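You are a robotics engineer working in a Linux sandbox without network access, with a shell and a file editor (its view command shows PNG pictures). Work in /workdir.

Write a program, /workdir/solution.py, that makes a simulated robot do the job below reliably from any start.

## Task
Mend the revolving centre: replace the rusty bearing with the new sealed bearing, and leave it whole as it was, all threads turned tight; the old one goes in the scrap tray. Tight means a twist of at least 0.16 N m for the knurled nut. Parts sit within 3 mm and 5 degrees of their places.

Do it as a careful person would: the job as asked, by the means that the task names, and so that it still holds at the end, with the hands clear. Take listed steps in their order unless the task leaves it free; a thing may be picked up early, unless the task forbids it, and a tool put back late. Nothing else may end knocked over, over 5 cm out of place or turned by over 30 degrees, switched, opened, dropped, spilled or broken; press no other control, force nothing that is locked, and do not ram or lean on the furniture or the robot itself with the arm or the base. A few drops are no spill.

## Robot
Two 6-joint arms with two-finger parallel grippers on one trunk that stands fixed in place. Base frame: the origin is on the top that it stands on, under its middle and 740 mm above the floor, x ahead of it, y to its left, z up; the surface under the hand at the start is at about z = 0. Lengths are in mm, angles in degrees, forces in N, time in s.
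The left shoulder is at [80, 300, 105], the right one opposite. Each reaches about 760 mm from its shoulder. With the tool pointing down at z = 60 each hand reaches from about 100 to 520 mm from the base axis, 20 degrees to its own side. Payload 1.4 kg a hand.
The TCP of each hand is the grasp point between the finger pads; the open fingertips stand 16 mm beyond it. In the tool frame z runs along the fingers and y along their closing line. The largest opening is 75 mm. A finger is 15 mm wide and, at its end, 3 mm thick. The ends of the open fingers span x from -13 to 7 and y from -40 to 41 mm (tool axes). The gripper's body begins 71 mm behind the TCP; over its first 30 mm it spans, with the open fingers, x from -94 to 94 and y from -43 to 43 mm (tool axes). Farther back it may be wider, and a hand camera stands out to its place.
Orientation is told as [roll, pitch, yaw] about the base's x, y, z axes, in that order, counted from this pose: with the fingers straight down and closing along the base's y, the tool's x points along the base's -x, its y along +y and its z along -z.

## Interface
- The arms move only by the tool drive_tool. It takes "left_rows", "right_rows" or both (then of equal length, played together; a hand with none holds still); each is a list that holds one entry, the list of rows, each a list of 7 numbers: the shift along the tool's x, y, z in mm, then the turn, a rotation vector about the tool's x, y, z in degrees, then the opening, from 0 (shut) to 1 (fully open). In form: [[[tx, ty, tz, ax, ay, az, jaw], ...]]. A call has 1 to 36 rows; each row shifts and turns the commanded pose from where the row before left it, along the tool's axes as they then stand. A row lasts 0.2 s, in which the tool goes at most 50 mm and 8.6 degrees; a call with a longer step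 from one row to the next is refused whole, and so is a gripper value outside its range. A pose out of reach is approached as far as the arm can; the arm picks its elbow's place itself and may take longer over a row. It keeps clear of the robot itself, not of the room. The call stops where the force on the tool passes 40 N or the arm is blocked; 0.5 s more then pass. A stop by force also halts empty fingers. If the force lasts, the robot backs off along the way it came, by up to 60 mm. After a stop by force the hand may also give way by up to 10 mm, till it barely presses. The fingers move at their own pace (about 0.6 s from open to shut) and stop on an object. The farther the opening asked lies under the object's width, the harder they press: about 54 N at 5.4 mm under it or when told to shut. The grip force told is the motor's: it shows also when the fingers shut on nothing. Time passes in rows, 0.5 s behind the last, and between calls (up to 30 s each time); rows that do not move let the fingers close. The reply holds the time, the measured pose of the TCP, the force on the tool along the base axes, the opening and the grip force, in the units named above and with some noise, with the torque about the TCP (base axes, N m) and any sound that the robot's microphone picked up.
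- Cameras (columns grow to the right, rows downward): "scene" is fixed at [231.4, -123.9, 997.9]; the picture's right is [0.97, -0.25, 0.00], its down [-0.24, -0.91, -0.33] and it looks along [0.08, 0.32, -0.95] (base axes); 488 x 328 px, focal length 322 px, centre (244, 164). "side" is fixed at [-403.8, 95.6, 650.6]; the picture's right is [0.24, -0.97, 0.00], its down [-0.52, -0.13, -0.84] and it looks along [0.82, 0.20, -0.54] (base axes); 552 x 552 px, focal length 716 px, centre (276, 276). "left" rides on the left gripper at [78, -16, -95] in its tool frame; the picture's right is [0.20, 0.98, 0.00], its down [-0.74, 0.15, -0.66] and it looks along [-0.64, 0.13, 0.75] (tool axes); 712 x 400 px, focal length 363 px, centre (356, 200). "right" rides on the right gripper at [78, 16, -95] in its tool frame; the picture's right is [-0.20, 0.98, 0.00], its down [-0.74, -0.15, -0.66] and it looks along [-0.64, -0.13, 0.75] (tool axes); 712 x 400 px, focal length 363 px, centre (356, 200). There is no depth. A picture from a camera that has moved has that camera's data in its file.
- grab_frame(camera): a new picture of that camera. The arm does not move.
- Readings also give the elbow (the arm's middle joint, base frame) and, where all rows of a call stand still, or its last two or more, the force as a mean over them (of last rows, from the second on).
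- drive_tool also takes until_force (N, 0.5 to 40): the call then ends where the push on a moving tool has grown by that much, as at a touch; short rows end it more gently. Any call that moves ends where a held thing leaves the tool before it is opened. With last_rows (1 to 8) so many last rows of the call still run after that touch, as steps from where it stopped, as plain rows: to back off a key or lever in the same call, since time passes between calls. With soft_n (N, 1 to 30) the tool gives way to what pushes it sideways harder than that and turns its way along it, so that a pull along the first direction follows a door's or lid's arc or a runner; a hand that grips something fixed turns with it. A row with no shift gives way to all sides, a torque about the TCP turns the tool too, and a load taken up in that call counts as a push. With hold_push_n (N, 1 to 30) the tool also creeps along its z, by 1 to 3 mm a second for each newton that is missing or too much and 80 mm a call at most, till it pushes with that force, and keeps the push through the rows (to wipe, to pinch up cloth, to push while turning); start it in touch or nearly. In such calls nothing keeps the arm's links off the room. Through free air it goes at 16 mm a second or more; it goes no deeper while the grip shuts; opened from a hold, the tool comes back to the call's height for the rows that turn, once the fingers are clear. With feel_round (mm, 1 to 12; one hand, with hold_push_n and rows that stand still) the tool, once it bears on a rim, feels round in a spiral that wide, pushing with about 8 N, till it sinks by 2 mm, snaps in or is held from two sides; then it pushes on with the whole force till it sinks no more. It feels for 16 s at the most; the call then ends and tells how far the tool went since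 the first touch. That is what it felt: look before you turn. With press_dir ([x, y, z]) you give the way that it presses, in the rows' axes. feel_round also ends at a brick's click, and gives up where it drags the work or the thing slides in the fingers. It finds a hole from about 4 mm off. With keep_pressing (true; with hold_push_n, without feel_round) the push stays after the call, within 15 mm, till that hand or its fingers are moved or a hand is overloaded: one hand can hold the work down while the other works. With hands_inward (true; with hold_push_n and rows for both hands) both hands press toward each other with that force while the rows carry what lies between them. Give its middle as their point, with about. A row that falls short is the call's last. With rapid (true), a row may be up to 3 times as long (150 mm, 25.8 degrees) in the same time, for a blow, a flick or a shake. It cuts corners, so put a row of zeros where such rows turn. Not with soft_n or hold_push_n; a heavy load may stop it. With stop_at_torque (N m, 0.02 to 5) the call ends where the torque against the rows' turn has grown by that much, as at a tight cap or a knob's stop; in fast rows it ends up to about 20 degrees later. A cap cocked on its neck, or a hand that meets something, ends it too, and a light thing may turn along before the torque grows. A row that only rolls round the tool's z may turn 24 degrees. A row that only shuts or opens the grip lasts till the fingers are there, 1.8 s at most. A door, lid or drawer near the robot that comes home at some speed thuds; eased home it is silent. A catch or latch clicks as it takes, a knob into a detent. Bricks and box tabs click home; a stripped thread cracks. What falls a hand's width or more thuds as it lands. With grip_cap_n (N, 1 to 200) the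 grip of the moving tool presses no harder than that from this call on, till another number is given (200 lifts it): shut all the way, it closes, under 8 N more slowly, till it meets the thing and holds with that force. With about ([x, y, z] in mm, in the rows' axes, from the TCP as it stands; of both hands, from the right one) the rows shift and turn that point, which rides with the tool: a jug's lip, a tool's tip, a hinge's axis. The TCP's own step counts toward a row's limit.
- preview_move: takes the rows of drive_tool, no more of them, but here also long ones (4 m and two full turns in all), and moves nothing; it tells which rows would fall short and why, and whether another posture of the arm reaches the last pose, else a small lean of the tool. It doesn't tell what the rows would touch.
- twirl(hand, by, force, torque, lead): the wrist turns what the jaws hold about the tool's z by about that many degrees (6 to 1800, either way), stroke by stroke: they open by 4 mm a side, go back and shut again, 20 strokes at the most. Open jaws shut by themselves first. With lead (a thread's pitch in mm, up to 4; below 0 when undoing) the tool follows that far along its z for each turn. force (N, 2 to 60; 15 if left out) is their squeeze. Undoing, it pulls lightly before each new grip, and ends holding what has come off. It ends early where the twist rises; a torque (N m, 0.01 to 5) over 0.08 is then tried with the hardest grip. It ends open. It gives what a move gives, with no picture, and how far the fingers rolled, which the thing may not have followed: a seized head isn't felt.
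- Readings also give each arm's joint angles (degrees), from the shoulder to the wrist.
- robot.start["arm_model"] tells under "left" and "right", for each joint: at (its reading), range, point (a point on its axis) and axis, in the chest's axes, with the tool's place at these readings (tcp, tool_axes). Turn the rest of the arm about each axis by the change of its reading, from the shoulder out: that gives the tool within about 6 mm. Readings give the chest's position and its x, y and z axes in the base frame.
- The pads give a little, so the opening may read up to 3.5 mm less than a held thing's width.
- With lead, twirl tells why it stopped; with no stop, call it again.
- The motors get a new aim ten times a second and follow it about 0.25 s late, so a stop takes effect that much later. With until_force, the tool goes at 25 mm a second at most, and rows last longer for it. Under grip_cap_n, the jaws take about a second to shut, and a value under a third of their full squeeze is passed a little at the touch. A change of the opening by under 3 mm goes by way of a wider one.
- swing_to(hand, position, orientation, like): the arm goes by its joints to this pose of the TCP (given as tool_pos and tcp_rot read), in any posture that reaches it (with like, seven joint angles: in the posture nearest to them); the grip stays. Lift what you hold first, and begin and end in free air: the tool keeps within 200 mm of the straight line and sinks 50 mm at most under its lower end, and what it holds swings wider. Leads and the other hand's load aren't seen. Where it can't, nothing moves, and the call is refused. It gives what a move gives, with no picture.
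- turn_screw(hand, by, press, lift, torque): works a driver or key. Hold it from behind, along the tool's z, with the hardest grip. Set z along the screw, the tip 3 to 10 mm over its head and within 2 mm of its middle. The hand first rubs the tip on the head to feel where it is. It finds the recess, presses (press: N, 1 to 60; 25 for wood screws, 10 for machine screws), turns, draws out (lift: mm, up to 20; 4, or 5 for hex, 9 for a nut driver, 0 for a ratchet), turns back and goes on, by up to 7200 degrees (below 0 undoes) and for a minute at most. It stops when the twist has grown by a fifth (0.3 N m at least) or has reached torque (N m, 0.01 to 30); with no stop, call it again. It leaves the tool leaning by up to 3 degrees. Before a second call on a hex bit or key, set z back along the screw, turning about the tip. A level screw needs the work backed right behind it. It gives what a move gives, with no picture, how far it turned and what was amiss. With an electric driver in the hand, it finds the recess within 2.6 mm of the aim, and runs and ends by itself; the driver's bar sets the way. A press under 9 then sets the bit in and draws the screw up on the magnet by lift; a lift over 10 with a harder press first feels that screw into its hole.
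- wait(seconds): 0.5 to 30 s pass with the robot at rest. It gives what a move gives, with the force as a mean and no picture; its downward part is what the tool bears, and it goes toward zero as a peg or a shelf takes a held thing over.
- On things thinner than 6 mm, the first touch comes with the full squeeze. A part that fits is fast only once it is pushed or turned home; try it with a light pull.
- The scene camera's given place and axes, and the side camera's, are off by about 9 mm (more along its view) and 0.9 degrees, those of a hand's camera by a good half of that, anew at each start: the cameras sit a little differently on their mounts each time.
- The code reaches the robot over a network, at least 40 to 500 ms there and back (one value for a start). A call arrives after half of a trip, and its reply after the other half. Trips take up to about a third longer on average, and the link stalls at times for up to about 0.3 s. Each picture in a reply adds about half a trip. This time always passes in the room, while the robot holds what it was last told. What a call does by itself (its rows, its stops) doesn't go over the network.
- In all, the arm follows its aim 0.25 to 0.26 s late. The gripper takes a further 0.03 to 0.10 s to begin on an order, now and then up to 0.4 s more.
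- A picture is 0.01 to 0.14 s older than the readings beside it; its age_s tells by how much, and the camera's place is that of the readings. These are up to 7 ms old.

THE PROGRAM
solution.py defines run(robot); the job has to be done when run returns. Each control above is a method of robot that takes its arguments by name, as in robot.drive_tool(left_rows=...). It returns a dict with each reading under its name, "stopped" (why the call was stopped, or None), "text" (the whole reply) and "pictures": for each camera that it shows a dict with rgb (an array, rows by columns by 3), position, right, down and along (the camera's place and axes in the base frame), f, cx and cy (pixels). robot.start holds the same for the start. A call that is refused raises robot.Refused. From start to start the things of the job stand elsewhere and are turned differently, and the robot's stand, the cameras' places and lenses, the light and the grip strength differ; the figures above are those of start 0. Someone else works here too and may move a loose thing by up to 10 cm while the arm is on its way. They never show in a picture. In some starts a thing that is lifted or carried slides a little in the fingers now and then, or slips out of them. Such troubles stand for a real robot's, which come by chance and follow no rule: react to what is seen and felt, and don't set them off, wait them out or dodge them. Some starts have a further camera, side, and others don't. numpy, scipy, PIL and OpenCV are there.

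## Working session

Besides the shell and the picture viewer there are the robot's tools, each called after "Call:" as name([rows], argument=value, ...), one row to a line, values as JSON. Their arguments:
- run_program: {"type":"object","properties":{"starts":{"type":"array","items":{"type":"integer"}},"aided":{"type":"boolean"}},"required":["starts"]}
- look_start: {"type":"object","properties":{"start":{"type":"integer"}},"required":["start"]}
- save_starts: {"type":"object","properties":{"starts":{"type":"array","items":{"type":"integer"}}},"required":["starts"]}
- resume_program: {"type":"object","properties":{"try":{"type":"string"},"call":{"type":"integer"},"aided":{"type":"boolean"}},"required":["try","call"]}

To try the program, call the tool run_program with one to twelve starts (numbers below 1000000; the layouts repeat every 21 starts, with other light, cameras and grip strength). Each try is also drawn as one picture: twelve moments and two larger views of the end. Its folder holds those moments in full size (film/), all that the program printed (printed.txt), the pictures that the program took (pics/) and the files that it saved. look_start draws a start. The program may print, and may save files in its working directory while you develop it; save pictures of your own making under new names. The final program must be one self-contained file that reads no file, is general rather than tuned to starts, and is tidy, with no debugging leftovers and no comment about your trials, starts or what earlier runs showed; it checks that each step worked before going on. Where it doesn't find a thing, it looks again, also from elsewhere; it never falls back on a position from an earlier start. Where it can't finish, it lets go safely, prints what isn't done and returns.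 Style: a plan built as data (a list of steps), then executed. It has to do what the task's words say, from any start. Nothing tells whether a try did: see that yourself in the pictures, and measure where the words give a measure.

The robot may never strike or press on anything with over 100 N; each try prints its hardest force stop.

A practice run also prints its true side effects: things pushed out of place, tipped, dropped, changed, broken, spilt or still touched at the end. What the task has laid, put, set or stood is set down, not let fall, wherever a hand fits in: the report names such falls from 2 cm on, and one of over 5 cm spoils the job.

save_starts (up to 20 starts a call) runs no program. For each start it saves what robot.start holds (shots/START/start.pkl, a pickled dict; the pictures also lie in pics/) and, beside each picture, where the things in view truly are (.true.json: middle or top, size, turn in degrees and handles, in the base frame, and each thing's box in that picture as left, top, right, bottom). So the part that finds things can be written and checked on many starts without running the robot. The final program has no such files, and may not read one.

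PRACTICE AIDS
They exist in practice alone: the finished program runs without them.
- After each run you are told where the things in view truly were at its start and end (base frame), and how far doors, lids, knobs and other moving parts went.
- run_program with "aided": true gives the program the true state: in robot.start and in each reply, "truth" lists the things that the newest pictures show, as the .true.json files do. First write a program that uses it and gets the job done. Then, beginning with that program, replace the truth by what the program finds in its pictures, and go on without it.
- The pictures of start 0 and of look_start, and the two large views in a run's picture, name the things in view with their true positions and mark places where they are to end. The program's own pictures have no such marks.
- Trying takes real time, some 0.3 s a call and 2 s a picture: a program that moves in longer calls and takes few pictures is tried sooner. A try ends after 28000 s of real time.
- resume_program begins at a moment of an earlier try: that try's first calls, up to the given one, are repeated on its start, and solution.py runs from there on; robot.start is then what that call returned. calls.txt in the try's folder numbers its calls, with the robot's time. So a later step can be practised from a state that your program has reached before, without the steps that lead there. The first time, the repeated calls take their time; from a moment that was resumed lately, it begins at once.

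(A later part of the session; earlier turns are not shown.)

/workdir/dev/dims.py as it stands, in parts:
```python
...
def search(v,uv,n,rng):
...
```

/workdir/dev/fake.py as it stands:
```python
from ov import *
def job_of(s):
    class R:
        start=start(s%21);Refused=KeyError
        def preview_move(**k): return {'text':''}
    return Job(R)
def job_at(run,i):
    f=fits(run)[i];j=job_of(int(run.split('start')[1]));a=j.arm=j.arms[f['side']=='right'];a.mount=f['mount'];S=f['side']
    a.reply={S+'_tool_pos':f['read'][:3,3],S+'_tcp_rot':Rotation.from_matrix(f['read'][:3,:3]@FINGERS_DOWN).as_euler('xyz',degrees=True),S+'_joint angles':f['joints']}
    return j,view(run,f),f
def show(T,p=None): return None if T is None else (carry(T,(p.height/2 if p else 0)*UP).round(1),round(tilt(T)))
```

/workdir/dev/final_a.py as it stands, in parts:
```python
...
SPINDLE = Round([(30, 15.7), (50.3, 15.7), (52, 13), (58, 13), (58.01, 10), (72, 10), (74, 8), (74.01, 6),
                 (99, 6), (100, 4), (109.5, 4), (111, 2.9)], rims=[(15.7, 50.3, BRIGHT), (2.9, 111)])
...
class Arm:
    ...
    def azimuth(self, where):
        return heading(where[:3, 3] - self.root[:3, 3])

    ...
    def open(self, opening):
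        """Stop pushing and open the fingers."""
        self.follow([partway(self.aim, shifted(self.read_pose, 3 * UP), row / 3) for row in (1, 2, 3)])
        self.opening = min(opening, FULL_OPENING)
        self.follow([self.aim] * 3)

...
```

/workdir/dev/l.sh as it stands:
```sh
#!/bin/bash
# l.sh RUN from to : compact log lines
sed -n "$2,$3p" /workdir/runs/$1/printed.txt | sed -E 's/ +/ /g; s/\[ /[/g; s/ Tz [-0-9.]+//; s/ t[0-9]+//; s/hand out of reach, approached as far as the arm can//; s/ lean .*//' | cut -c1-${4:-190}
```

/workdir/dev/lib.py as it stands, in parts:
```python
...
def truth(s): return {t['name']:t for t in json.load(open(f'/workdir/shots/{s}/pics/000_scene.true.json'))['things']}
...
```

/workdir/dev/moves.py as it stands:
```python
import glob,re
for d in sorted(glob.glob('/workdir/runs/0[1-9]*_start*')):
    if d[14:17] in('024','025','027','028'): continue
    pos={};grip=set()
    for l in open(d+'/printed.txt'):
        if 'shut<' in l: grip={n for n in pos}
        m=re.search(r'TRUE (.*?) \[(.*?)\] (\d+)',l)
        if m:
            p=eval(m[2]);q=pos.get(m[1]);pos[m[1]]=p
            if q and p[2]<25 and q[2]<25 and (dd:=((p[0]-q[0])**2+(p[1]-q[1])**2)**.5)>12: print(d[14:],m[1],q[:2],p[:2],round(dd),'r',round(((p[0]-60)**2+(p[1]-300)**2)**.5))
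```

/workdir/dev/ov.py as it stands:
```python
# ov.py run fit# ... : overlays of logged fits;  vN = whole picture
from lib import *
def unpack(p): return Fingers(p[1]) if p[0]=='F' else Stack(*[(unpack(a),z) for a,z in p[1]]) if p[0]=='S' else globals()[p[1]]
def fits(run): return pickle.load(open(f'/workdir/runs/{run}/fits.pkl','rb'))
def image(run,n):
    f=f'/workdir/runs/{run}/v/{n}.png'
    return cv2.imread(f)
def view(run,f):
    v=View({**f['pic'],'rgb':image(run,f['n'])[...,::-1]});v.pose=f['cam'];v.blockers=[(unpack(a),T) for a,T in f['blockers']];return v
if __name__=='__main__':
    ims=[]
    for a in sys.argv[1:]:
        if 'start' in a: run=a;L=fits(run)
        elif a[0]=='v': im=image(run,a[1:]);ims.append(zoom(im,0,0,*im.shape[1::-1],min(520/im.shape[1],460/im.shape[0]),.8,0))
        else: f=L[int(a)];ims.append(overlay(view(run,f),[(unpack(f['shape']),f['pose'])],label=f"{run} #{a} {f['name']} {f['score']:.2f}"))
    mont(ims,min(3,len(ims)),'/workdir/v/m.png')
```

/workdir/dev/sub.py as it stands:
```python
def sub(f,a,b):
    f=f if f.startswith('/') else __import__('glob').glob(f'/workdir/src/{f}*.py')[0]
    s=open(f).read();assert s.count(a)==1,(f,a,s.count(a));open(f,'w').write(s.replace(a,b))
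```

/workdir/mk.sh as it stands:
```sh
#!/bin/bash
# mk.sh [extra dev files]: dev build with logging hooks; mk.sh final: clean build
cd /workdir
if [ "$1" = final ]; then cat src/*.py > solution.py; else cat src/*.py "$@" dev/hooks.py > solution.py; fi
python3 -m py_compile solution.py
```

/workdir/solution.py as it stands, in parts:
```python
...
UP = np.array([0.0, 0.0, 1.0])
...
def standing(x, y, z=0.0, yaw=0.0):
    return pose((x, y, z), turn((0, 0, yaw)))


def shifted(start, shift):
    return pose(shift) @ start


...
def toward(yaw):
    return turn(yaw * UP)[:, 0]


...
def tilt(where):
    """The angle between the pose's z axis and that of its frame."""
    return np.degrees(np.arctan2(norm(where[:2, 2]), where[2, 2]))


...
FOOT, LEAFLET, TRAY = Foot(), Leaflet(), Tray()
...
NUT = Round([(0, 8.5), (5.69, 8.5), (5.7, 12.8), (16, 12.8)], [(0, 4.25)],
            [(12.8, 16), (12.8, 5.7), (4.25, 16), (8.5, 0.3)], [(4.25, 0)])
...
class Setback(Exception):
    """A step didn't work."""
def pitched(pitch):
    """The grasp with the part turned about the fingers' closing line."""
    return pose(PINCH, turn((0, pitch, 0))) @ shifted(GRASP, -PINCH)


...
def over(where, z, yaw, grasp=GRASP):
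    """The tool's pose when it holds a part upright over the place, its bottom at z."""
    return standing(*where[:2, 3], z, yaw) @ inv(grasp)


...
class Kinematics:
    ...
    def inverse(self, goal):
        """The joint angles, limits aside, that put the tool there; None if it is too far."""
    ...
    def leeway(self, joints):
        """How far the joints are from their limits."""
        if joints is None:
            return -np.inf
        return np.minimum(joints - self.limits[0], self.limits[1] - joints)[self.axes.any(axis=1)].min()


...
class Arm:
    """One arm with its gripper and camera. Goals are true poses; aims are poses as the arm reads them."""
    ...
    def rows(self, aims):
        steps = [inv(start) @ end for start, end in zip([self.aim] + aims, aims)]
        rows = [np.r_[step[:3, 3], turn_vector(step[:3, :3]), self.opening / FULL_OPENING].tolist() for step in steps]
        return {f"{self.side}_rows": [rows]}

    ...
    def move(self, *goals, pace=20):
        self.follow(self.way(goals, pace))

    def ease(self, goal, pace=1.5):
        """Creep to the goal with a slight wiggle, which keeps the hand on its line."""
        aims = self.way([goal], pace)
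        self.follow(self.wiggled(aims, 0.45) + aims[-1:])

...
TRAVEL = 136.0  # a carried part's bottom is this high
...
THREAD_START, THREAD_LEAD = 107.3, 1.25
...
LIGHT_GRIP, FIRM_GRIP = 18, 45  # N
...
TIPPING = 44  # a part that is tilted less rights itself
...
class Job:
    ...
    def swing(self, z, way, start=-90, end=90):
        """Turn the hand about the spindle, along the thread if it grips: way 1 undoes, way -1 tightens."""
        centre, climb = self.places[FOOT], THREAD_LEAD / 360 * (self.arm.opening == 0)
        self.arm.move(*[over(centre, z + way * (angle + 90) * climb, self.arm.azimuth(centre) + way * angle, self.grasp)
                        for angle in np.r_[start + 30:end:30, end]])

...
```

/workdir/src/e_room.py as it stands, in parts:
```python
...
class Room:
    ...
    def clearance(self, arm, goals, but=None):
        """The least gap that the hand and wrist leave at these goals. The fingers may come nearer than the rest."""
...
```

View /workdir/v/m.png

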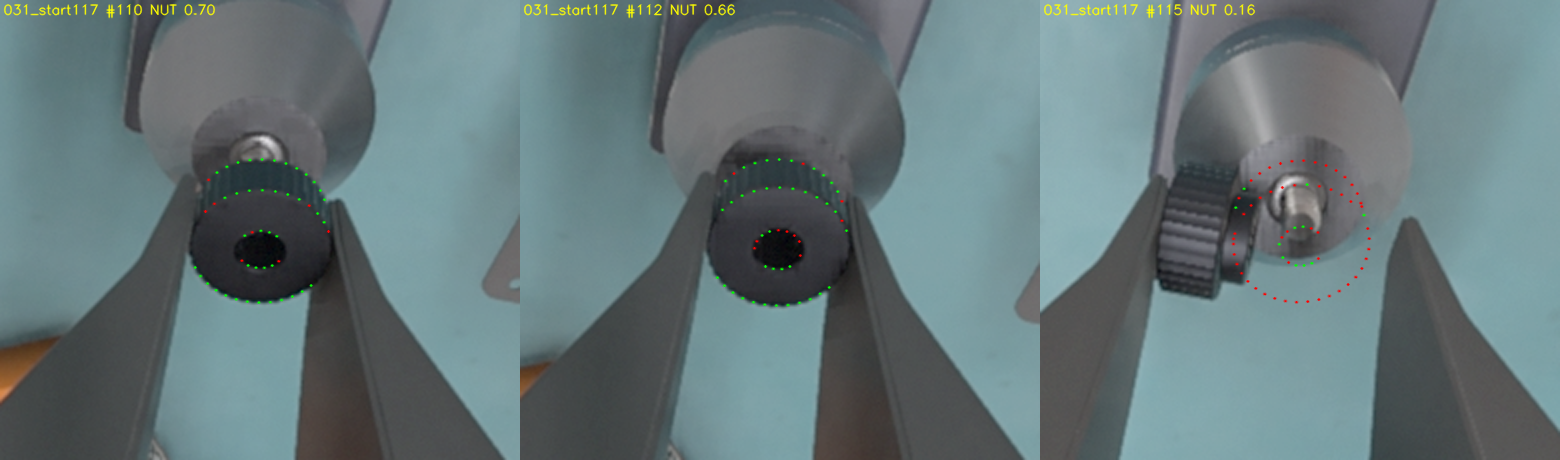

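```bash
cd /workdir && cat > dev/ins.py <<'EOF'
import glob,re,sys,collections,numpy as np
from scipy.spatial.transform import Rotation as R
np.set_printoptions(precision=1,suppress=True,linewidth=200)
vec=lambda s:np.array(s.split(),float)
H=collections.defaultdict(list)
for d in sorted(glob.glob(f'/workdir/runs/{sys.argv[1]}_start*')):
    L=[l for l in open(d+'/printed.txt').read().split('\n') if l];st=None;part=None
    for i,l in enumerate(L):
        if m:=re.search(r'fit#\d+ v\d+ view (\w+)',l): part=m[1]
        if m:=re.match(r'  c\d+ t\d+ . (\S+) \d+ \[(.*?)\] \[(.*?)\]',l):
            p=vec(m[2])+R.from_euler('xyz',vec(m[3]),degrees=True).apply((0,0,-19))
            if m[1]=='settle<mount': st=[p]
            elif m[1]=='ease<lower' and st: st.append(p)
            else: st=None
        if m:=re.search(r'held_offset +\[(.*?)\]',l):
            o=vec(m[1])
            if st and len(st)>1:
                u=st[0][:2]-(60,300);u/=np.linalg.norm(u);B=np.array([u,(-u[1],u[0])])
                bad=any('Setback' in x for x in L[i+1:i+14])
                row=np.r_[B@o0[:2],B@(st[1]-st[0])[:2],B@(st[2]-st[0])[:2],B@o[:2],np.linalg.norm(o[:2]),o[2]]
                if bad: print(d[14:],part,row)
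                else: H[part].append(row)
            o0=o
print('cols: offset before(r,t) drift1 drift2 offset after, norm, z')
for k,v in H.items(): v=np.array(v);print(k,len(v),'\n mean',v.mean(0),'\n sd  ',v.std(0),'\n min ',v.min(0),'\n max ',v.max(0))
EOF
python3 dev/ins.py '0[23][0-9]'
```

```text
028_start64 NUT [ -0.5  -0.2   2.2   0.    2.5  -0.1   2.1  -1.3   2.5 110.2]
031_start112 SEALED [ 0.4  0.7  0.1 -0.3  0.2 -0.7 -2.9 -0.5  2.9 72.6]
031_start117 NUT [ -0.6   0.5   1.4  -0.2   1.4  -0.7   1.2  -1.7   2.1 108.6]
031_start118 CONE [-0.3  0.6 -0.8 -0.2  1.   0.1 -2.   0.7  2.2 84.6]
cols: offset before(r,t) drift1 drift2 offset after, norm, z
SEALED 57 
 mean [ 0.1  0.   0.5 -0.   0.5  0.   0.9  0.2  1.  56.8] 
 sd   [0.5 0.4 1.  0.5 0.9 0.5 0.2 0.1 0.2 0.1] 
 min  [-1.  -0.8 -1.2 -0.8 -1.1 -1.1  0.6  0.   0.6 56.5] 
 max  [ 0.9  0.8  3.   1.2  3.1  1.2  1.4  0.5  1.4 57.1]
CONE 49 
 mean [ 0.   0.   0.8 -0.   0.9 -0.1  0.   0.1  0.2 59.6] 
 sd   [0.4 0.4 0.7 0.5 0.8 0.5 0.2 0.1 0.1 0.1] 
 min  [-0.9 -0.7 -1.1 -1.2 -2.1 -1.5 -0.3 -0.2  0.  59.4] 
 max  [ 0.8  0.9  2.4  1.3  2.9  1.2  0.4  0.3  0.4 59.8]
NUT 47 
 mean [  0.    0.1   0.2   0.    0.5   0.   -0.1   0.5   0.8 106.2] 
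 sd   [0.4 0.5 0.9 0.7 0.9 0.7 0.2 0.7 0.5 0.7] 
 min  [ -0.9  -0.8  -2.   -1.   -1.1  -1.4  -0.6  -1.8   0.  105. ] 
 max  [  1.    0.9   2.7   1.8   2.4   1.6   0.4   1.8   1.8 108.1]
```

```bash
cd /workdir && dev/l.sh 031_start114 215 240 150 | grep -v "sight \[\|sight FOOT"; cat > dev/pull.py <<'EOF'
import glob,re,sys,numpy as np,collections
H=collections.defaultdict(list)
for d in sorted(glob.glob(f'/workdir/runs/{sys.argv[1]}_start*')):
    C=[(m[1],float(m[2].split()[2]),float(m[3].split()[2])) for l in open(d+'/printed.txt') if (m:=re.match(r'  c\d+ t\d+ . (\S+) \d+ \[(.*?)\] .* F \[(.*?)\]',l))]
    for a,b,c in zip(C,C[1:],C[2:]):
        if b[0] in('ease<unscrew','ease<comes_off'): H[a[0],c[0][:4]].append(round(b[1]-a[1],1))
for k,v in H.items(): v=sorted(v);print(k,len(v),v[:8],v[len(v)//2],v[-8:])
EOF
python3 dev/pull.py '0[23][0-9]'
```

```text
 fit#45 v27 sight_on_spindle CONE 0.77 g [0. -0.1 0. 0. 0. ] 
 c139 l settle<close_on 16 [214.9 300.7 78.8] [1.1 0.9 0.4] F [-1.6 -0.7 -0.5] w 74.8 0.1 
 c140 l shut<close_on 4 [215. 301.1 78.9] [1.3 0.9 0.3] F [-0.7 0.4 0.8] w 54.7 15.1 
 c141 l ease<pick_up 32 [214.8 302.4 147.3] [1.2 1.4 0.5] F [-2.2 0.7 -6.9] w 54.7 15.2 
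 free_spot [270. 435. 0.]@0
 c142 l travel<look_at 7 [227.3 409.9 148.8] [1.3 1.3 33. ] F [-2.6 -2.3 -7.1] w 54.7 15.2 
 TRUE cone head [228.0, 410.0, 149.0] 0 -57.0
 fit#46 v28 view CONE 0.84 g [-0. 0.2 0.4 0.1 -0.1] held [-0.1 0.1 20. ] [0.1 -0.1 -0. ]
 bare v28 True
 TRUE cone head [228.0, 411.0, 149.0] 0 -57.0
 best_stance (2.74 0)
 c147 l travel<set_down 6 [267.7 433.6 147.7] [0.5 1.8 3.9] F [-3.8 -2.3 -6.8] w 54.7 14.7 
 c148 l set_down<park 7 [270.7 435.8 62.7] [0.7 1.1 3.4] F [-0.9 -0.3 -2.3] w 54.7 14.8 
 TRUE cone head [273.0, 438.0, 63.0] 1 -87.0
 fit#47 v29 view CONE 0.75 g [-0. 0.1 0.4 0.1 -0.1] held [-0.1 0.1 20. ] [0.1 -0.1 -0. ]
 c150 l set_down<park 5 [272.2 436.7 39.1] [1. 0.5 3.3] F [1.1 0.3 11.7] w 53.6 12.6 
 c151 l ease<lower 5 [269.7 437.1 45.4] [1.4 0.6 3.2] F [1.2 -1.1 15.1] w 43.7 14.4 
 c152 l ease<lower 5 [269.4 436.7 46.2] [1.5 0.4 3. ] F [0.8 -0.9 18. ] w 42.3 15.1 
 c153 l ease<lower 5 [269.1 436.9 46.1] [1.7 0.1 3. ] F [-0.5 -0.6 21.8] w 42.1 14.3 
Setback in 'lift the cone head off and lay it aside': something lies under the part.
 c154 l open<recover 3 [267.4 437.2 53.8] [2.1 0. 3. ] F [-0.2 -0.7 6.7] w 31.9 7.0 
 c155 l open<recover 3 [266.1 433.8 56.7] [1.3 0.1 3.1] F [-1.1 -0.4 -0.3] w 61.9 0.0 
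 TRUE cone head [272.0, 439.0, 20.0] 0 -86.0
 best_stance (3.24 0)
 c158 l rise<look_at 9 [266.8 435.4 148.5] [1.1 0.4 3.3] F [-0.8 -1.1 -0.8] w 61.9 0.1 
('swing<unscrew', 'open') 103 [0.0, 0.0, 0.1, 0.1, 0.2, 0.2, 0.2, 0.2] 0.5 [0.8, 0.8, 0.8, 0.8, 0.8, 0.8, 1.0, 1.0]
('swing<unscrew', 'ease') 71 [5.7, 6.1, 6.5, 6.6, 6.8, 7.0, 7.1, 7.1] 9.3 [11.2, 11.3, 11.4, 11.8, 12.0, 12.2, 14.2, 14.6]
```

```bash
cd /workdir/dev && python3 - <<'EOF'
from sub import sub
sub('f_','''            if z > THREAD_START - 2:
                before = self.height
                self.arm.ease(over(self.places[FOOT], before + 12, self.arm.yaw))
                if self.height > before + 4:
                    return
''','''            if z > THREAD_START - 2 and self.comes_off():
                return
''')
sub('f_','''    def unscrew(self):
''','''    def comes_off(self):
        """Whether the gripped nut follows a light pull."""
        before = self.height
        self.arm.ease(over(self.places[FOOT], before + 12, self.arm.yaw))
        return self.height > before + 4

    def unscrew(self):
''')
sub('f_','''            self.swing(rest - 5, -1)
''','''            self.swing(rest - 5, -1)
            if self.comes_off():
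                raise Setback("the nut hasn't caught its thread")
''')
sub('f_','pitch, lifts, force=LIGHT_GRIP):','pitch, lifts):')
sub('f_','(18, 0), FIRM_GRIP','(18, 0)')
sub('f_','(0,), FIRM_GRIP','(0,)')
sub('f_','FIRM_GRIP if tilt(self.places[part]) > TIPPING else force','FIRM_GRIP if part is NUT or tilt(self.places[part]) > TIPPING else LIGHT_GRIP')
EOF
cat > e12.py <<'EOF'

def run(robot):
    a=Arm(robot,'left')
    a.move(over(standing(240,300),TRAVEL,0))
    for az in (0,-70):
      for r in (60,75,90,105,120,140):
        out=[]
        for turned in (0,45,90,135):
            s=''
            for pitch in (13,0,-13,-26,-39,-46):
                w=a.root@standing(0,0,0,az)@standing(r,0);g=over(w,0,az+turned,pitched(pitch))
                if a.kinematics.leeway(a.kinematics.inverse(g))<3: s+='j';continue
                t=robot.preview_move(**a.rows([shifted(g,60*toward(az)+30*UP),g]))['text']
                s+='.' if 'every row' in t else 'B' if 'would meet' in t else '?'
            out.append(s)
        print(az,r,*out)
EOF
cd ..; cat src/*.py dev/e12.py > solution.py
```

```text
(no output)
```

Call:
run_program(starts=[11], aided=true)

```text
start 11: the program ran to its end; ended at 97 s after 273 calls; force stops 0; side effects: none; picture: runs/032_start11/film.png
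truly, at the start (base frame, mm): sealed bearing middle [170.0, 200.0, 8.0], turned 52.0 degrees; cone head middle [265.0, 250.0, 79.0], turned -90.0 degrees; knurled nut middle [265.0, 250.0, 108.0], turned -90.0 degrees; scrap top [152.0, 483.0, 4.0], turned -94.0 degrees; leaflet middle [566.0, 256.0, 133.0], turned -84.0 degrees; scrap tray middle [152.0, 483.0, 15.0], turned -94.0 degrees
truly, at the end (base frame, mm): sealed bearing middle [170.0, 200.0, 8.0], turned 52.0 degrees; cone head middle [265.0, 250.0, 79.0], turned -90.0 degrees; knurled nut middle [265.0, 250.0, 108.0], turned -90.0 degrees; scrap tray middle [152.0, 483.0, 15.0], turned -94.0 degrees; leaflet middle [566.0, 256.0, 133.0], turned -84.0 degrees
0 60 BBBBBB BBBBB. BBBBBB jBBBBB
0 75 BBBBB. BB.... BBBBBB jBBBBB
0 90 BBBB.. BB.... BBBBBB jBBBBB
0 105 BBB... B..... BBBB.. jBBBBB
0 120 BBB..? ...... BBB... jjBBBB
0 140 BB...? ...... ...... jjBBBB
-70 60 BBBBBB BBBBBB BBBBBB jBBBBB
-70 75 BBBBBB BBBB.. BBBBBB jBBBBB
-70 90 BBBBBB BB.... BBBBBB jBBBBB
-70 105 BBB... B..... BBBBBB jBBBBB
-70 120 BBB..? B..... BBBBBB jjBBBB
-70 140 BB...? ...... BBBB.. jjBBBB
```

```bash
cd /workdir && dev/l.sh 031_start117 553 660 170 | grep "best_stance\|Setback\|Looking\|short by" | head -24; cat > dev/d21.py <<'EOF'
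from fake import *
j=job_of(12);t=truth(12);P=j.places;w=lambda n:standing(*t[n]['centre'][:2],0,t[n]['yaw'])
P[FOOT]=P[SPINDLE]=w('cone head');a=j.arm=j.arms[0]
for where in(standing(59,214),standing(93,256),standing(130,250)):
  print(where[:2,3])
  for turned in(-60,-45,-30,0,30,45,60):
    print(turned,*['|'+' '.join(f"{max(j.room.clearance(a,[g:=over(where,z,a.azimuth(where)+turned,pitched(p))]),-99):.0f}" for z in(136,85,50,0)) for p in(-13,-26,-39)])
EOF
./mk.sh; cd dev; python3 d21.py
```

```text
Looking further: the part isn't where it was.
 best_stance (-90.90 0)
 best_stance None
 best_stance None
 best_stance (-77.64 0)
Looking further: the part isn't where it was.
Looking further: the part isn't where it was.
 best_stance (-90.91 0)
 best_stance None
Setback in 'put the nut on its thread': there is no room for the hand.
 best_stance None
 best_stance None
 best_stance (-78.01 0)
Looking further: the part isn't where it was.
Looking further: the part isn't where it was.
 best_stance (-90.89 0)
 best_stance None
Setback in 'put the nut on its thread': there is no room for the hand.
 best_stance None
 best_stance None
 best_stance (-77.47 0)
Looking further: the part isn't where it was.
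Looking further: the part isn't where it was.
 best_stance (-90.90 0)
[ 59. 214.]
-60 |-99 50 19 14 |-99 46 20 16 |-99 -99 21 15
-45 |-99 44 24 23 |-99 46 25 23 |-99 44 22 4
-30 |-99 29 29 29 |-99 18 4 4 |-99 36 -23 -23
0 |100 30 30 30 |100 20 8 8 |-99 25 -15 -15
30 |-99 55 32 32 |-99 54 32 25 |-99 51 32 15
45 |-99 52 23 23 |-99 51 24 23 |-99 44 25 15
60 |-99 50 20 14 |-99 46 21 17 |-99 -99 22 11
[ 93. 256.]
-60 |-99 -99 15 -11 |-99 -99 14 -8 |-99 -99 6 -6
-45 |-99 -99 15 -2 |-99 -99 14 -4 |-99 -99 13 -4
-30 |-99 -99 17 5 |-99 -99 18 5 |-99 -99 16 5
0 |-99 51 18 14 |-99 -99 19 14 |-99 -99 20 14
30 |-99 -99 9 -10 |-99 -99 -4 -13 |-99 -99 -5 -15
45 |-99 -99 9 -4 |-99 -99 -5 -12 |-99 -99 -7 -15
60 |-99 -99 15 -10 |-99 -99 1 -8 |-99 -99 -6 -15
[130. 250.]
-60 |-99 50 21 15 |-99 46 22 16 |-99 -99 22 15
-45 |-99 52 26 17 |-99 51 27 19 |-99 44 28 15
-30 |-99 53 31 14 |-99 55 31 14 |-99 52 31 13
0 |75 43 20 -4 |77 42 16 -6 |-99 43 15 -2
30 |-99 31 6 -6 |-99 21 2 -8 |-99 19 -2 -10
45 |-99 40 9 -8 |-99 25 -2 -11 |-99 21 -6 -12
60 |-99 40 8 -7 |-99 25 -1 -11 |-99 -99 -5 -15
```

```bash
cd /workdir && cat mk.sh && wc -l src/*.py && cat src/f_job.py
```

```text
#!/bin/bash
# mk.sh [extra dev files]: dev build with logging hooks; mk.sh final: clean build
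cd /workdir
if [ "$1" = final ]; then cat src/*.py > solution.py; else cat src/*.py "$@" dev/hooks.py > solution.py; fi
python3 -m py_compile solution.py
   74 src/a_geometry.py
  186 src/b_shapes.py
  190 src/c_vision.py
  109 src/c_wmap.py
  314 src/d_arm.py
  106 src/e_room.py
  548 src/f_job.py
 1527 total
# --------------------------------------------------------------------- job

SEATS = {RUSTY: 58.0, SEALED: 58.0, CONE: 59.5, NUT: 99.6}  # the height of each part's bottom on the spindle
HEAD = Stack((CONE, SEATS[CONE]), (NUT, SEATS[NUT]))
WHOLE = Stack((FOOT, 0), (HEAD, 0))
THREAD_START, THREAD_LEAD = 107.3, 1.25
SNUG, TIGHT = 0.2, 0.35  # N m beyond the free-running twist; 0.16 is asked for
LIGHT_GRIP, FIRM_GRIP = 18, 45  # N
NOOKS = [(FOOT, 30, 25), (FOOT, 55, 45), (TRAY, 35, 20)]  # where a part doesn't stand out from afar
TIPPING = 44  # a part that is tilted less rights itself
TRIES = 6


class Job:
    """The steps of the repair. One arm moves at a time, while the other waits aside."""

    def __init__(self, robot):
        self.robot = robot
        self.arms = [Arm(robot, side) for side in ("left", "right")]
        self.room = Room(self.arms)
        self.places = self.room.places
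        self.held, self.pitch, self.grasp = None, 0.0, GRASP
        self.fallen, self.scene_shift, self.twists = set(), np.zeros(3), []

    # Moving about

    @property
    def height(self):
        """The height at which a well held part's bottom would be."""
        return (self.arm.tool @ GRASP)[2, 3]

    @property
    def askew(self):
        return abs(pitch_of(self.grasp)) > 8

    @property
    def worker(self):
        return self.nearest_arm(self.places[FOOT])

    def nearest_arm(self, where):
        return min(self.arms, key=lambda arm: apart(arm.root, where))

    def use(self, arm):
        if arm is not self.arm:
            self.withdraw()
            self.arm = arm

    def rise(self):
        """Lift the hand, keeping as much of its pitch as the arm can."""
        pitch, yaw, z = pitch_of(inv(self.arm.tool)), self.arm.yaw, TRAVEL
        here = self.arm.tool @ pitched(pitch)
        for _ in range(TRIES):
            if self.height > TRAVEL - 10:
                return
            goals = [over(here, z, yaw, pitched(share * pitch)) for share in (1, 0.5, 0)]
            self.arm.move(max(goals, key=lambda goal: min(self.room.clearance(self.arm, [goal]), 0)), pace=12)
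            z += min(TRAVEL - self.height, 12)
        raise Setback("the hand doesn't come up")

    def travel(self, where, yaw, pitch=0):
        self.rise()
        if not self.held:
            self.arm.opening = FULL_OPENING
        z = TRAVEL + 20 * self.askew
        if not (route := self.room.route(self.arm, where, yaw, z)):
            raise Setback("there is no free way")
        self.arm.move(*route, over(route[-1] @ GRASP, z, yaw, pitched(pitch)), pace=25)

    def withdraw(self):
        azimuth = 80 * np.sign(self.arm.root[1, 3])
        self.travel(self.arm.root @ standing(0, 0, 0, azimuth) @ standing(200, 0), azimuth)

    def recover(self):
        """After a setback, note a part that was lost and let go of what isn't carried."""
        if self.held and not self.arm.grips(self.held):
            here = self.arm.tool @ GRASP
            over_spindle = apart(here, self.places[FOOT]) < 10
            self.places[self.held] = self.seat(self.held) if over_spindle else self.grounded(here)
            self.fallen.add(self.held)
            self.held, self.grasp = None, GRASP
        if not self.held and self.arm.opening == 0 and self.arm.width > 5:
            self.arm.open(self.arm.width + 20)

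    # Looking

    def view(self):
        """A picture from the hand, which also tells how a held part sits in the fingers."""
        view = self.arm.view()
        if self.held:
            def place(guess):
                slide = pose(guess[:3] * (2.5, 0.7, 2.5), turn((guess[3], 0, 0)))
                return inv(self.arm.mount) @ slide @ pitched(self.pitch + 5 * guess[4])

            fit = view.find(self.held, place, scattered(24, (1, 1, 1, 1, 2)), 25)
            if not self.arm.grips(self.held):
                raise Setback("the part has left the fingers")
            if fit.score > 0.48:
                self.grasp = self.arm.mount @ fit.pose
            view.blockers.append((self.held, inv(self.arm.mount) @ self.grasp))
        return view

    def look_at(self, where, back=45):
        """A picture of the place, best with the hand that far short of it."""
        self.rise()
        for short, turned in product((back, 0, 110), (0, 45, -45, 90, -90)):
            yaw = self.arm.azimuth(where) + turned
            vantage = standing(*where[:2, 3], 0, yaw) @ standing(-short, 0)
            if (route := self.room.route(self.arm, vantage, yaw)) and self.arm.faces(route[-1], where):
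                self.travel(vantage, yaw)
                return self.view()
        raise Setback("the place can't be looked at")

    def fixed_view(self, camera):
        view = View(self.robot.grab_frame(camera=camera)["pictures"][camera])
        view.pose = shifted(view.pose, self.scene_shift * (camera == "scene"))
        return view

    def overviews(self):
        """Ever more looks at the table: from the fixed cameras, then from each hand."""
        self.withdraw()
        for camera in ("scene", "side"):
            if camera in self.robot.start["pictures"]:
                yield Overview(self.fixed_view(camera))
        for arm, azimuth in product([self.arm] if self.held else self.arms, range(-70, 71, 35)):
            with suppress(Setback):
                self.use(arm)
                yield Overview(self.look_at(arm.root @ standing(0, 0, 0, azimuth) @ standing(170, 0)))

    def in_tray(self, where):
        return TRAY in self.places and (np.abs((inv(self.places[TRAY]) @ where)[:2, 3]) < TRAY.HALF - 8).all()

    def grounded(self, where):
        """An upright pose on what lies under the place."""
        on_foot = (np.abs((inv(self.places[FOOT]) @ where)[:2, 3]) < FOOT.BLOCK[:2]).all()
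        return standing(*where[:2, 3], 2 * FOOT.BLOCK[2] if on_foot else TRAY.FLOOR * self.in_tray(where))

    def seat(self, part):
        return shifted(self.places[FOOT], SEATS[part] * UP)

    def mounted(self, part):
        return part in self.places and part.lowest(self.places[part]) > SEATS[part] - 5

    def see_centre(self, view, but=None):
        """Measure the centre's place anew."""
        parts = [(part, SEATS[part]) for part in SEATS if self.mounted(part) and part is not but]
        for doubt in (2, 8):
            found = self.arm.sight(view, Stack((FOOT, 0), (SPINDLE, 0), *parts), self.places[FOOT], doubt,
                                   min(self.height, SPINDLE.height))
            if found is not None:
                self.places[FOOT] = self.places[SPINDLE] = found
                return found
        raise Setback("the centre isn't seen")

    def sight_on_spindle(self, part, view, fallen):
        """The part's pose on the spindle, or None. A fallen part may sit cocked."""
        def place(guess):
            level = inv(view.pose) @ self.places[FOOT] @ pose(z * UP + guess[:3] * (play, play, 20))
            return level @ part.tumbled(pose(), (*cocking * guess[3:], 0))

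        z = part.lowest(self.places[part])
        play, cocking, repeats = (2, 10, 6) if fallen else (0.4, 0, 1)
        heights = np.r_[z, np.arange(SEATS[part], SPINDLE.height + 1, 1.5).repeat(repeats)]
        guesses = scattered(len(heights), (0, 0, 0, 1, 1))
        guesses[:, 2] = (heights - z) / 20
        fit = view.find(part, place, guesses, int(5 * play), 3 + repeats)
        found = view.pose @ fit.pose
        likely = fit.score > 0.45 + 0.1 * fallen and norm(fit.guess) < 6
        return found if likely and part.lowest(found) > SEATS[part] - 4 else None

    def sight_loose(self, part, view, doubt, fallen):
        """The pose of a part that lies about, or None. A bearing is the same either way up."""
        found = self.arm.sight(view, part, self.places[part], doubt, fallen=fallen)
        if found is None or self.room.gaps(carry(found, part.middle), part) < 0:
            return None
        redness = view.redness(part, found)
        if redness < 0.08 if part is RUSTY else redness > 0.25:
            return None
        return part.tumbled(found, (180, 0, 0)) if part in (RUSTY, SEALED) and tilt(found) > 100 else found

    def see(self, part, view, doubt):
        """Measure the part's place anew, near where it is thought to be."""
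        if mounted := self.mounted(part):
            view.blockers.append((part, inv(view.pose) @ shifted(self.places[FOOT], self.places[part][2, 3] * UP)))
            self.see_centre(view, but=part)
            view.blockers.pop()
        else:
            view.blockers.append((Stack((FOOT, 0), (SPINDLE, 0)), inv(view.pose) @ self.places[FOOT]))
        for fallen in (True,) if part in self.fallen else (False, True):
            found = (self.sight_on_spindle(part, view, fallen) if mounted
                     else self.sight_loose(part, view, doubt, fallen))
            if found is not None:
                self.places[part] = found
                return
        del self.places[part]
        raise Setback("the part isn't where it was")

    def held_offset(self):
        """Where the held part's bottom is, counted from the foot of the centre."""
        view = self.view()
        centre = self.see_centre(view)
        return (view.pose @ inv(self.arm.mount) @ self.grasp - centre)[:3, 3]

    def leads(self, part):
        """The places at which the part may be, the likeliest first."""
        if part in self.places:
            yield self.places[part]
        yield self.seat(part)
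        for overview in self.overviews():
            for merit, where in overview.candidates(part, part)[:3]:
                if merit > 0.2 and self.room.gaps(where[:3, 3] + 5 * UP) > -4:
                    yield self.grounded(where)
        for (thing, *nook), signs in product(NOOKS, product((-1, 1), repeat=2)):
            if thing in self.places:
                yield self.grounded(self.places[thing] @ standing(*np.multiply(nook, signs)))

    def stance(self, part):
        """The best yaw and pitch for gripping a loose part, or None."""
        def cost(tool):
            across, along = (inv(tool) @ self.places[part])[1:3, 2].clip(-1, 1)
            return 1.7 * np.degrees(np.arccos(-along)) + 0.3 * np.degrees(np.arcsin(across)) ** 2

        return self.room.best_stance(self.arm, self.stand_in(part), part, cost)

    def stand_in(self, part):
        """Where an upright part would stand to be gripped at the same point as this one."""
        point = carry(self.places[part] @ inv(GRASP), PINCH) - carry(inv(GRASP), PINCH)
        return standing(*point[:2], max(point[2], part.lowest(self.places[part])))

    def locate(self, part):
        """Find the part, if possible with a hand that can grip it."""
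        for lead in self.leads(part):
            self.places[part] = lead
            arms = sorted(self.arms, key=lambda arm: apart(arm.root, lead) - 120 * (arm is self.worker))
            try:
                for arm in arms + arms[:1]:
                    self.use(arm)
                    if self.mounted(part) or self.stance(part):
                        break
                return self.see(part, self.look_at(lead, 20 if self.mounted(part) else 45), 15)
            except Setback as setback:
                print(f"Looking further: {setback}.")
                self.places.pop(part, None)
        raise Setback("the part isn't found")

    def locate_tray(self):
        """Look at the tray from close by, till it is seen where it was expected."""
        overviews = self.overviews()
        for _ in range(10):
            expected = self.places.get(TRAY)
            if expected is not None:
                overview = Overview(self.look_at(expected, 70))
            elif (overview := next(overviews, None)) is None:
                break
            merit, found = overview.tray()
            self.places.pop(TRAY, None)
            if merit > 0.1:
                self.places[TRAY] = found
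                if expected is not None and apart(found, expected) < 20:
                    return found
        raise Setback("the tray isn't found")

    # Handling

    def close_on(self, part, yaw, pitch, lifts):
        """Come down to the part, looking at it from each of these heights over it, and grip it."""
        def goal(lift):
            stand = self.stand_in(part)
            return over(stand, stand[2, 3] + lift + abs(pitch) / 15, yaw, pitched(pitch))

        for lift in lifts:
            self.arm.settle(goal(lift), 2.5 + lift / 10)
            self.see(part, self.view(), 2 + lift / 10)
        self.arm.settle(goal(0), 1.3)
        grasp = inv(self.arm.tool) @ self.places[part]
        if abs(grasp[1, 2]) > 0.4:
            raise Setback("the part lies across the fingers")
        self.arm.shut(FIRM_GRIP if part is NUT or tilt(self.places[part]) > TIPPING else LIGHT_GRIP)
        if not self.arm.grips(part):
            raise Setback("the fingers missed the part")
        self.pitch = pitch_of(grasp)

    def pick_up(self, part):
        self.locate(part)
        where, mounted = self.stand_in(part), self.mounted(part)
        if not (stance := (self.arm.azimuth(where), 0) if mounted else self.stance(part)):
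            raise Setback("there is no room for the hand")
        self.travel(where, *stance)
        if mounted and part is NUT:
            self.unscrew()
        else:
            self.close_on(part, *stance, (35, 0) if mounted else (55, 20, 0))
        self.held, self.grasp, where = part, pitched(self.pitch), self.places.pop(part)
        self.fallen.discard(part)
        if mounted:
            self.arm.ease(over(where, TRAVEL, self.arm.yaw), pace=2.5)
        self.rise()

    def take(self, part):
        """Get the part squarely into the hand that works on the centre, by way of the table if need be."""
        for _ in range(TRIES):
            if self.held is part and self.arm is self.worker and not self.askew:
                return
            if self.held:
                self.park()
            self.pick_up(part)
        raise Setback("the part doesn't come to sit squarely in the fingers")

    def lower(self, start, gap):
        """Ease the tool down from the start till the held part rests, which it should after that gap."""
        heights = [self.height]
        for depth in np.arange(5, gap + 35, 5):
            self.arm.ease(shifted(start, -depth * UP))
            heights.append(self.height)
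            if len(heights) > 3 and heights[-3] - heights[-1] < 3:
                return
        raise Setback("the part finds no rest")

    def let_go(self, where):
        part, self.held, self.grasp = self.held, None, GRASP
        self.places[part] = where
        self.arm.open(2 * part.radius + 20)
        self.see(part, self.view(), 8 if part in self.fallen else 4)

    def set_down(self, where, on=None):
        """Set the held part down there, as upright as the hand can turn it, else crosswise for the next grip."""
        def goal(lift):
            tool = over(where, 0, yaw, pitched(pitch))
            return shifted(tool, (where[2, 3] + lift - self.held.lowest(tool @ self.grasp)) * UP)

        def cost(tool):
            angle = tilt(tool @ self.grasp)
            rest = self.held.flank * (angle > TIPPING)
            lengthwise = abs(tool[:3, 1] @ toward(self.arm.azimuth(where) + 90))
            return 1.7 * abs(angle - rest) + rest * (1.7 + 0.3 * lengthwise)

        righted = inv(pitched(np.clip(pitch_of(self.grasp), min(PITCHES), max(PITCHES)))) @ self.grasp
        if not (stance := self.room.best_stance(self.arm, shifted(where, -self.held.lowest(righted) * UP), on, cost)):
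            raise Setback("there is no room for the hand")
        yaw, pitch = stance
        self.travel(where, yaw, pitch)
        self.arm.move(goal(40), pace=15)
        self.view()
        self.arm.move(goal(12), pace=6)
        self.lower(goal(12), 12)
        resting = self.arm.tool @ self.grasp
        if self.held.lowest(resting) > where[2, 3] + 12:
            raise Setback("something lies under the part")
        if tilt(resting) > 15:
            self.fallen.add(self.held)
        self.let_go(standing(*carry(resting, self.held.middle)[:2], where[2, 3]))

    def park(self):
        """Set the held part down on a bare spot of the table."""
        for _ in range(5):
            spot = self.room.free_spot({self.arm, self.worker}, self.askew)
            self.room.tried.append(spot)
            if Overview(self.look_at(spot)).bare(spot):
                self.set_down(spot)
                return self.room.tried.clear()
        raise Setback("no bare spot is found")

    # The nut

    def swing(self, z, way, start=-90, end=90):
        """Turn the hand about the spindle, along the thread if it grips: way 1 undoes, way -1 tightens."""
        centre, climb = self.places[FOOT], THREAD_LEAD / 360 * (self.arm.opening == 0)
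        self.arm.move(*[over(centre, z + way * (angle + 90) * climb, self.arm.azimuth(centre) + way * angle, self.grasp)
                        for angle in np.r_[start + 30:end:30, end]])

    def strokes(self, way):
        """Grip the nut again and again for half a turn that way. Gives its height each time."""
        yaw = self.arm.azimuth(self.places[FOOT]) - 90 * way
        self.travel(self.places[FOOT], yaw)
        self.close_on(NUT, yaw, 0, (18, 0))
        for _ in range(22):
            z = self.places[NUT][2, 3]
            yield z
            self.arm.open(2 * NUT.radius + 20)
            self.swing(z + 1, -way)
            self.close_on(NUT, yaw, 0, (0,))
        raise Setback("the nut doesn't follow its thread")

    def comes_off(self):
        """Whether the gripped nut follows a light pull."""
        before = self.height
        self.arm.ease(over(self.places[FOOT], before + 12, self.arm.yaw))
        return self.height > before + 4

    def unscrew(self):
        for z in self.strokes(1):
            self.swing(z, 1)
            if z > THREAD_START - 2 and self.comes_off():
                return

    def tighten(self):
        """Run the nut down in steps, shorter near its seat, till the twist has risen and stays up."""
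        self.mount(NUT)
        for z in self.strokes(-1):
            angle, felt = -90, 0
            while angle < 90 or felt:
                step = 3 if felt else 10 if z < SEATS[NUT] + 1.3 else 30
                self.swing(z, -1, angle, angle + step)
                self.twists.append(self.arm.reading("wrist_torque")[2])
                angle, twist = angle + step, self.twists[-1] - np.median(self.twists)
                felt = felt + 1 if twist > SNUG and angle < 105 else 0
                if felt > 10 or felt > 1 and twist > TIGHT:
                    self.arm.open(2 * NUT.radius + 20)
                    return self.check_nut()

    def check_nut(self):
        self.locate(NUT)
        if abs(self.places[NUT][2, 3] - SEATS[NUT]) > 1.5:
            raise Setback("the nut isn't on its seat")

    # Steps

    def survey(self):
        """Take both arms out of the way, find the centre, and note what else stands on the table."""
        scenes = [Overview(View(self.robot.start["pictures"]["scene"]))]
        self.note_things(scenes)
        for self.arm in self.arms:
            self.withdraw()
        scenes.append(Overview(self.fixed_view("scene")))
        self.note_things(scenes)
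        for overview in chain(scenes, self.overviews()):
            for merit, lead in overview.candidates(FOOT, WHOLE, range(-90, 90, 15), 24)[:2]:
                likely = merit > 0.3 and self.room.gaps(lead[:3, 3] + 5 * UP, SEALED) > 0
                if not likely or (centre := self.find_centre(lead)) is None:
                    continue
                if overview in scenes:
                    self.scene_shift = (centre - lead)[:3, 3]
                for thing, where in self.places.items():
                    self.places[thing] = shifted(where, self.scene_shift)
                for part in (FOOT, SPINDLE, RUSTY, CONE, NUT):
                    self.places[part] = shifted(centre, SEATS.get(part, 0) * UP)
                return
        raise Setback("the centre isn't found")

    def note_things(self, scenes):
        """Note the likeliest place of each thing that the pictures show."""
        sightings = {LEAFLET: [scene.leaflet() for scene in scenes], TRAY: [scene.tray() for scene in scenes],
                     SEALED: [candidate for scene in scenes for candidate in scene.candidates(SEALED, SEALED)]}
        for thing, candidates in sightings.items():
            merit, where = max(candidates, key=lambda candidate: candidate[0], default=(0, None))
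            if merit > 0.22:
                self.places[thing] = where

    def find_centre(self, lead):
        """The centre's pose near the lead, or None: first its round head, then how its foot is turned, then both."""
        self.use(self.nearest_arm(lead))
        view = self.look_at(lead)
        if (where := self.arm.sight(view, HEAD, lead, 20)) is None:
            return None
        seen = inv(view.pose) @ where
        view.blockers.append((HEAD, seen))
        fit = view.find(FOOT, lambda guess: seen @ standing(*guess * (4, 4, 4, 180)),
                        np.outer(range(-90, 90, 6), (0, 0, 0, 1 / 180)), 15)
        if fit.score < 0.4:
            return None
        where = where @ standing(0, 0, 0, 180 * fit.guess[3])
        return self.arm.sight(self.look_at(where, 20), WHOLE, where, 5)

    def lay_aside(self, part):
        self.take(part)
        self.park()

    def scrap(self, part):
        """Set the part down in the tray, unless it lies there."""
        if not self.held and not self.mounted(part):
            self.locate(part)
            if self.in_tray(self.places[part]) and not (part in self.fallen and self.stance(part)):
                return
        self.take(part)
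        self.set_down(shifted(self.locate_tray(), TRAY.FLOOR * UP), TRAY)
        self.locate_tray()
        if not self.in_tray(self.places[part]):
            raise Setback("the part lies beside the tray")

    def mount(self, part):
        """Put the part on the spindle: on its seat, or the nut on the start of its thread."""
        rest = THREAD_START if part is NUT else SEATS[part]
        if not self.held and (part not in self.places or self.mounted(part)):
            self.locate(part)
            if self.mounted(part) and self.places[part][2, 3] < rest + 1.5:
                return
        self.take(part)
        yaw = self.arm.azimuth(self.places[FOOT]) + 90 * (part is NUT)
        self.travel(self.places[FOOT], yaw)
        self.held_offset()
        if self.askew:
            raise Setback("the part sits askew in the fingers")
        for _ in range(4):
            self.arm.settle(over(self.places[FOOT], SPINDLE.height + 6, yaw, self.grasp), 1.0)
            if norm(self.held_offset()[:2]) < 1:
                break
        self.lower(over(self.places[FOOT], SPINDLE.height + 6, yaw, self.grasp), SPINDLE.height + 6 - rest)
        if self.held_offset()[2] > rest + 1.5:
            self.arm.ease(over(self.places[FOOT], TRAVEL, yaw, self.grasp), pace=2.5)
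            raise Setback("the part catches on the spindle")
        if part is NUT:
            self.swing(rest - 5, -1)
            if self.comes_off():
                raise Setback("the nut hasn't caught its thread")
        self.let_go(shifted(self.places[FOOT], rest * UP))
        if self.places[part][2, 3] > rest + 1.5:
            raise Setback("the part stands proud")

    def give_up(self):
        if self.held:
            self.park()
        self.withdraw()


PLAN = [
    ("find the revolving centre", Job.survey),
    ("unscrew the nut and lay it aside", Job.lay_aside, NUT),
    ("lift the cone head off and lay it aside", Job.lay_aside, CONE),
    ("put the rusty bearing in the scrap tray", Job.scrap, RUSTY),
    ("fit the sealed bearing", Job.mount, SEALED),
    ("put the cone head back", Job.mount, CONE),
    ("put the nut on its thread", Job.mount, NUT),
    ("turn the nut tight", Job.tighten),
    ("check that the rusty bearing is still in the tray", Job.scrap, RUSTY),
    ("take the hand away", Job.withdraw),
]


def attempt(job, name, action, *arguments):
    """Do a step, anew after each setback. Tells whether it worked."""
    for _ in range(TRIES):
        try:
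            job.recover()
            action(job, *arguments)
            print(f"Done: {name}.")
            return True
        except (Setback, job.robot.Refused) as setback:
            print(f"Setback in '{name}': {setback}.")
    return False


def run(robot):
    job = Job(robot)
    for index, step in enumerate(PLAN):
        if not attempt(job, *step):
            attempt(job, "let go safely", Job.give_up)
            print("Not done: " + "; ".join(name for name, *_ in PLAN[index:]) + ".")
            return
```

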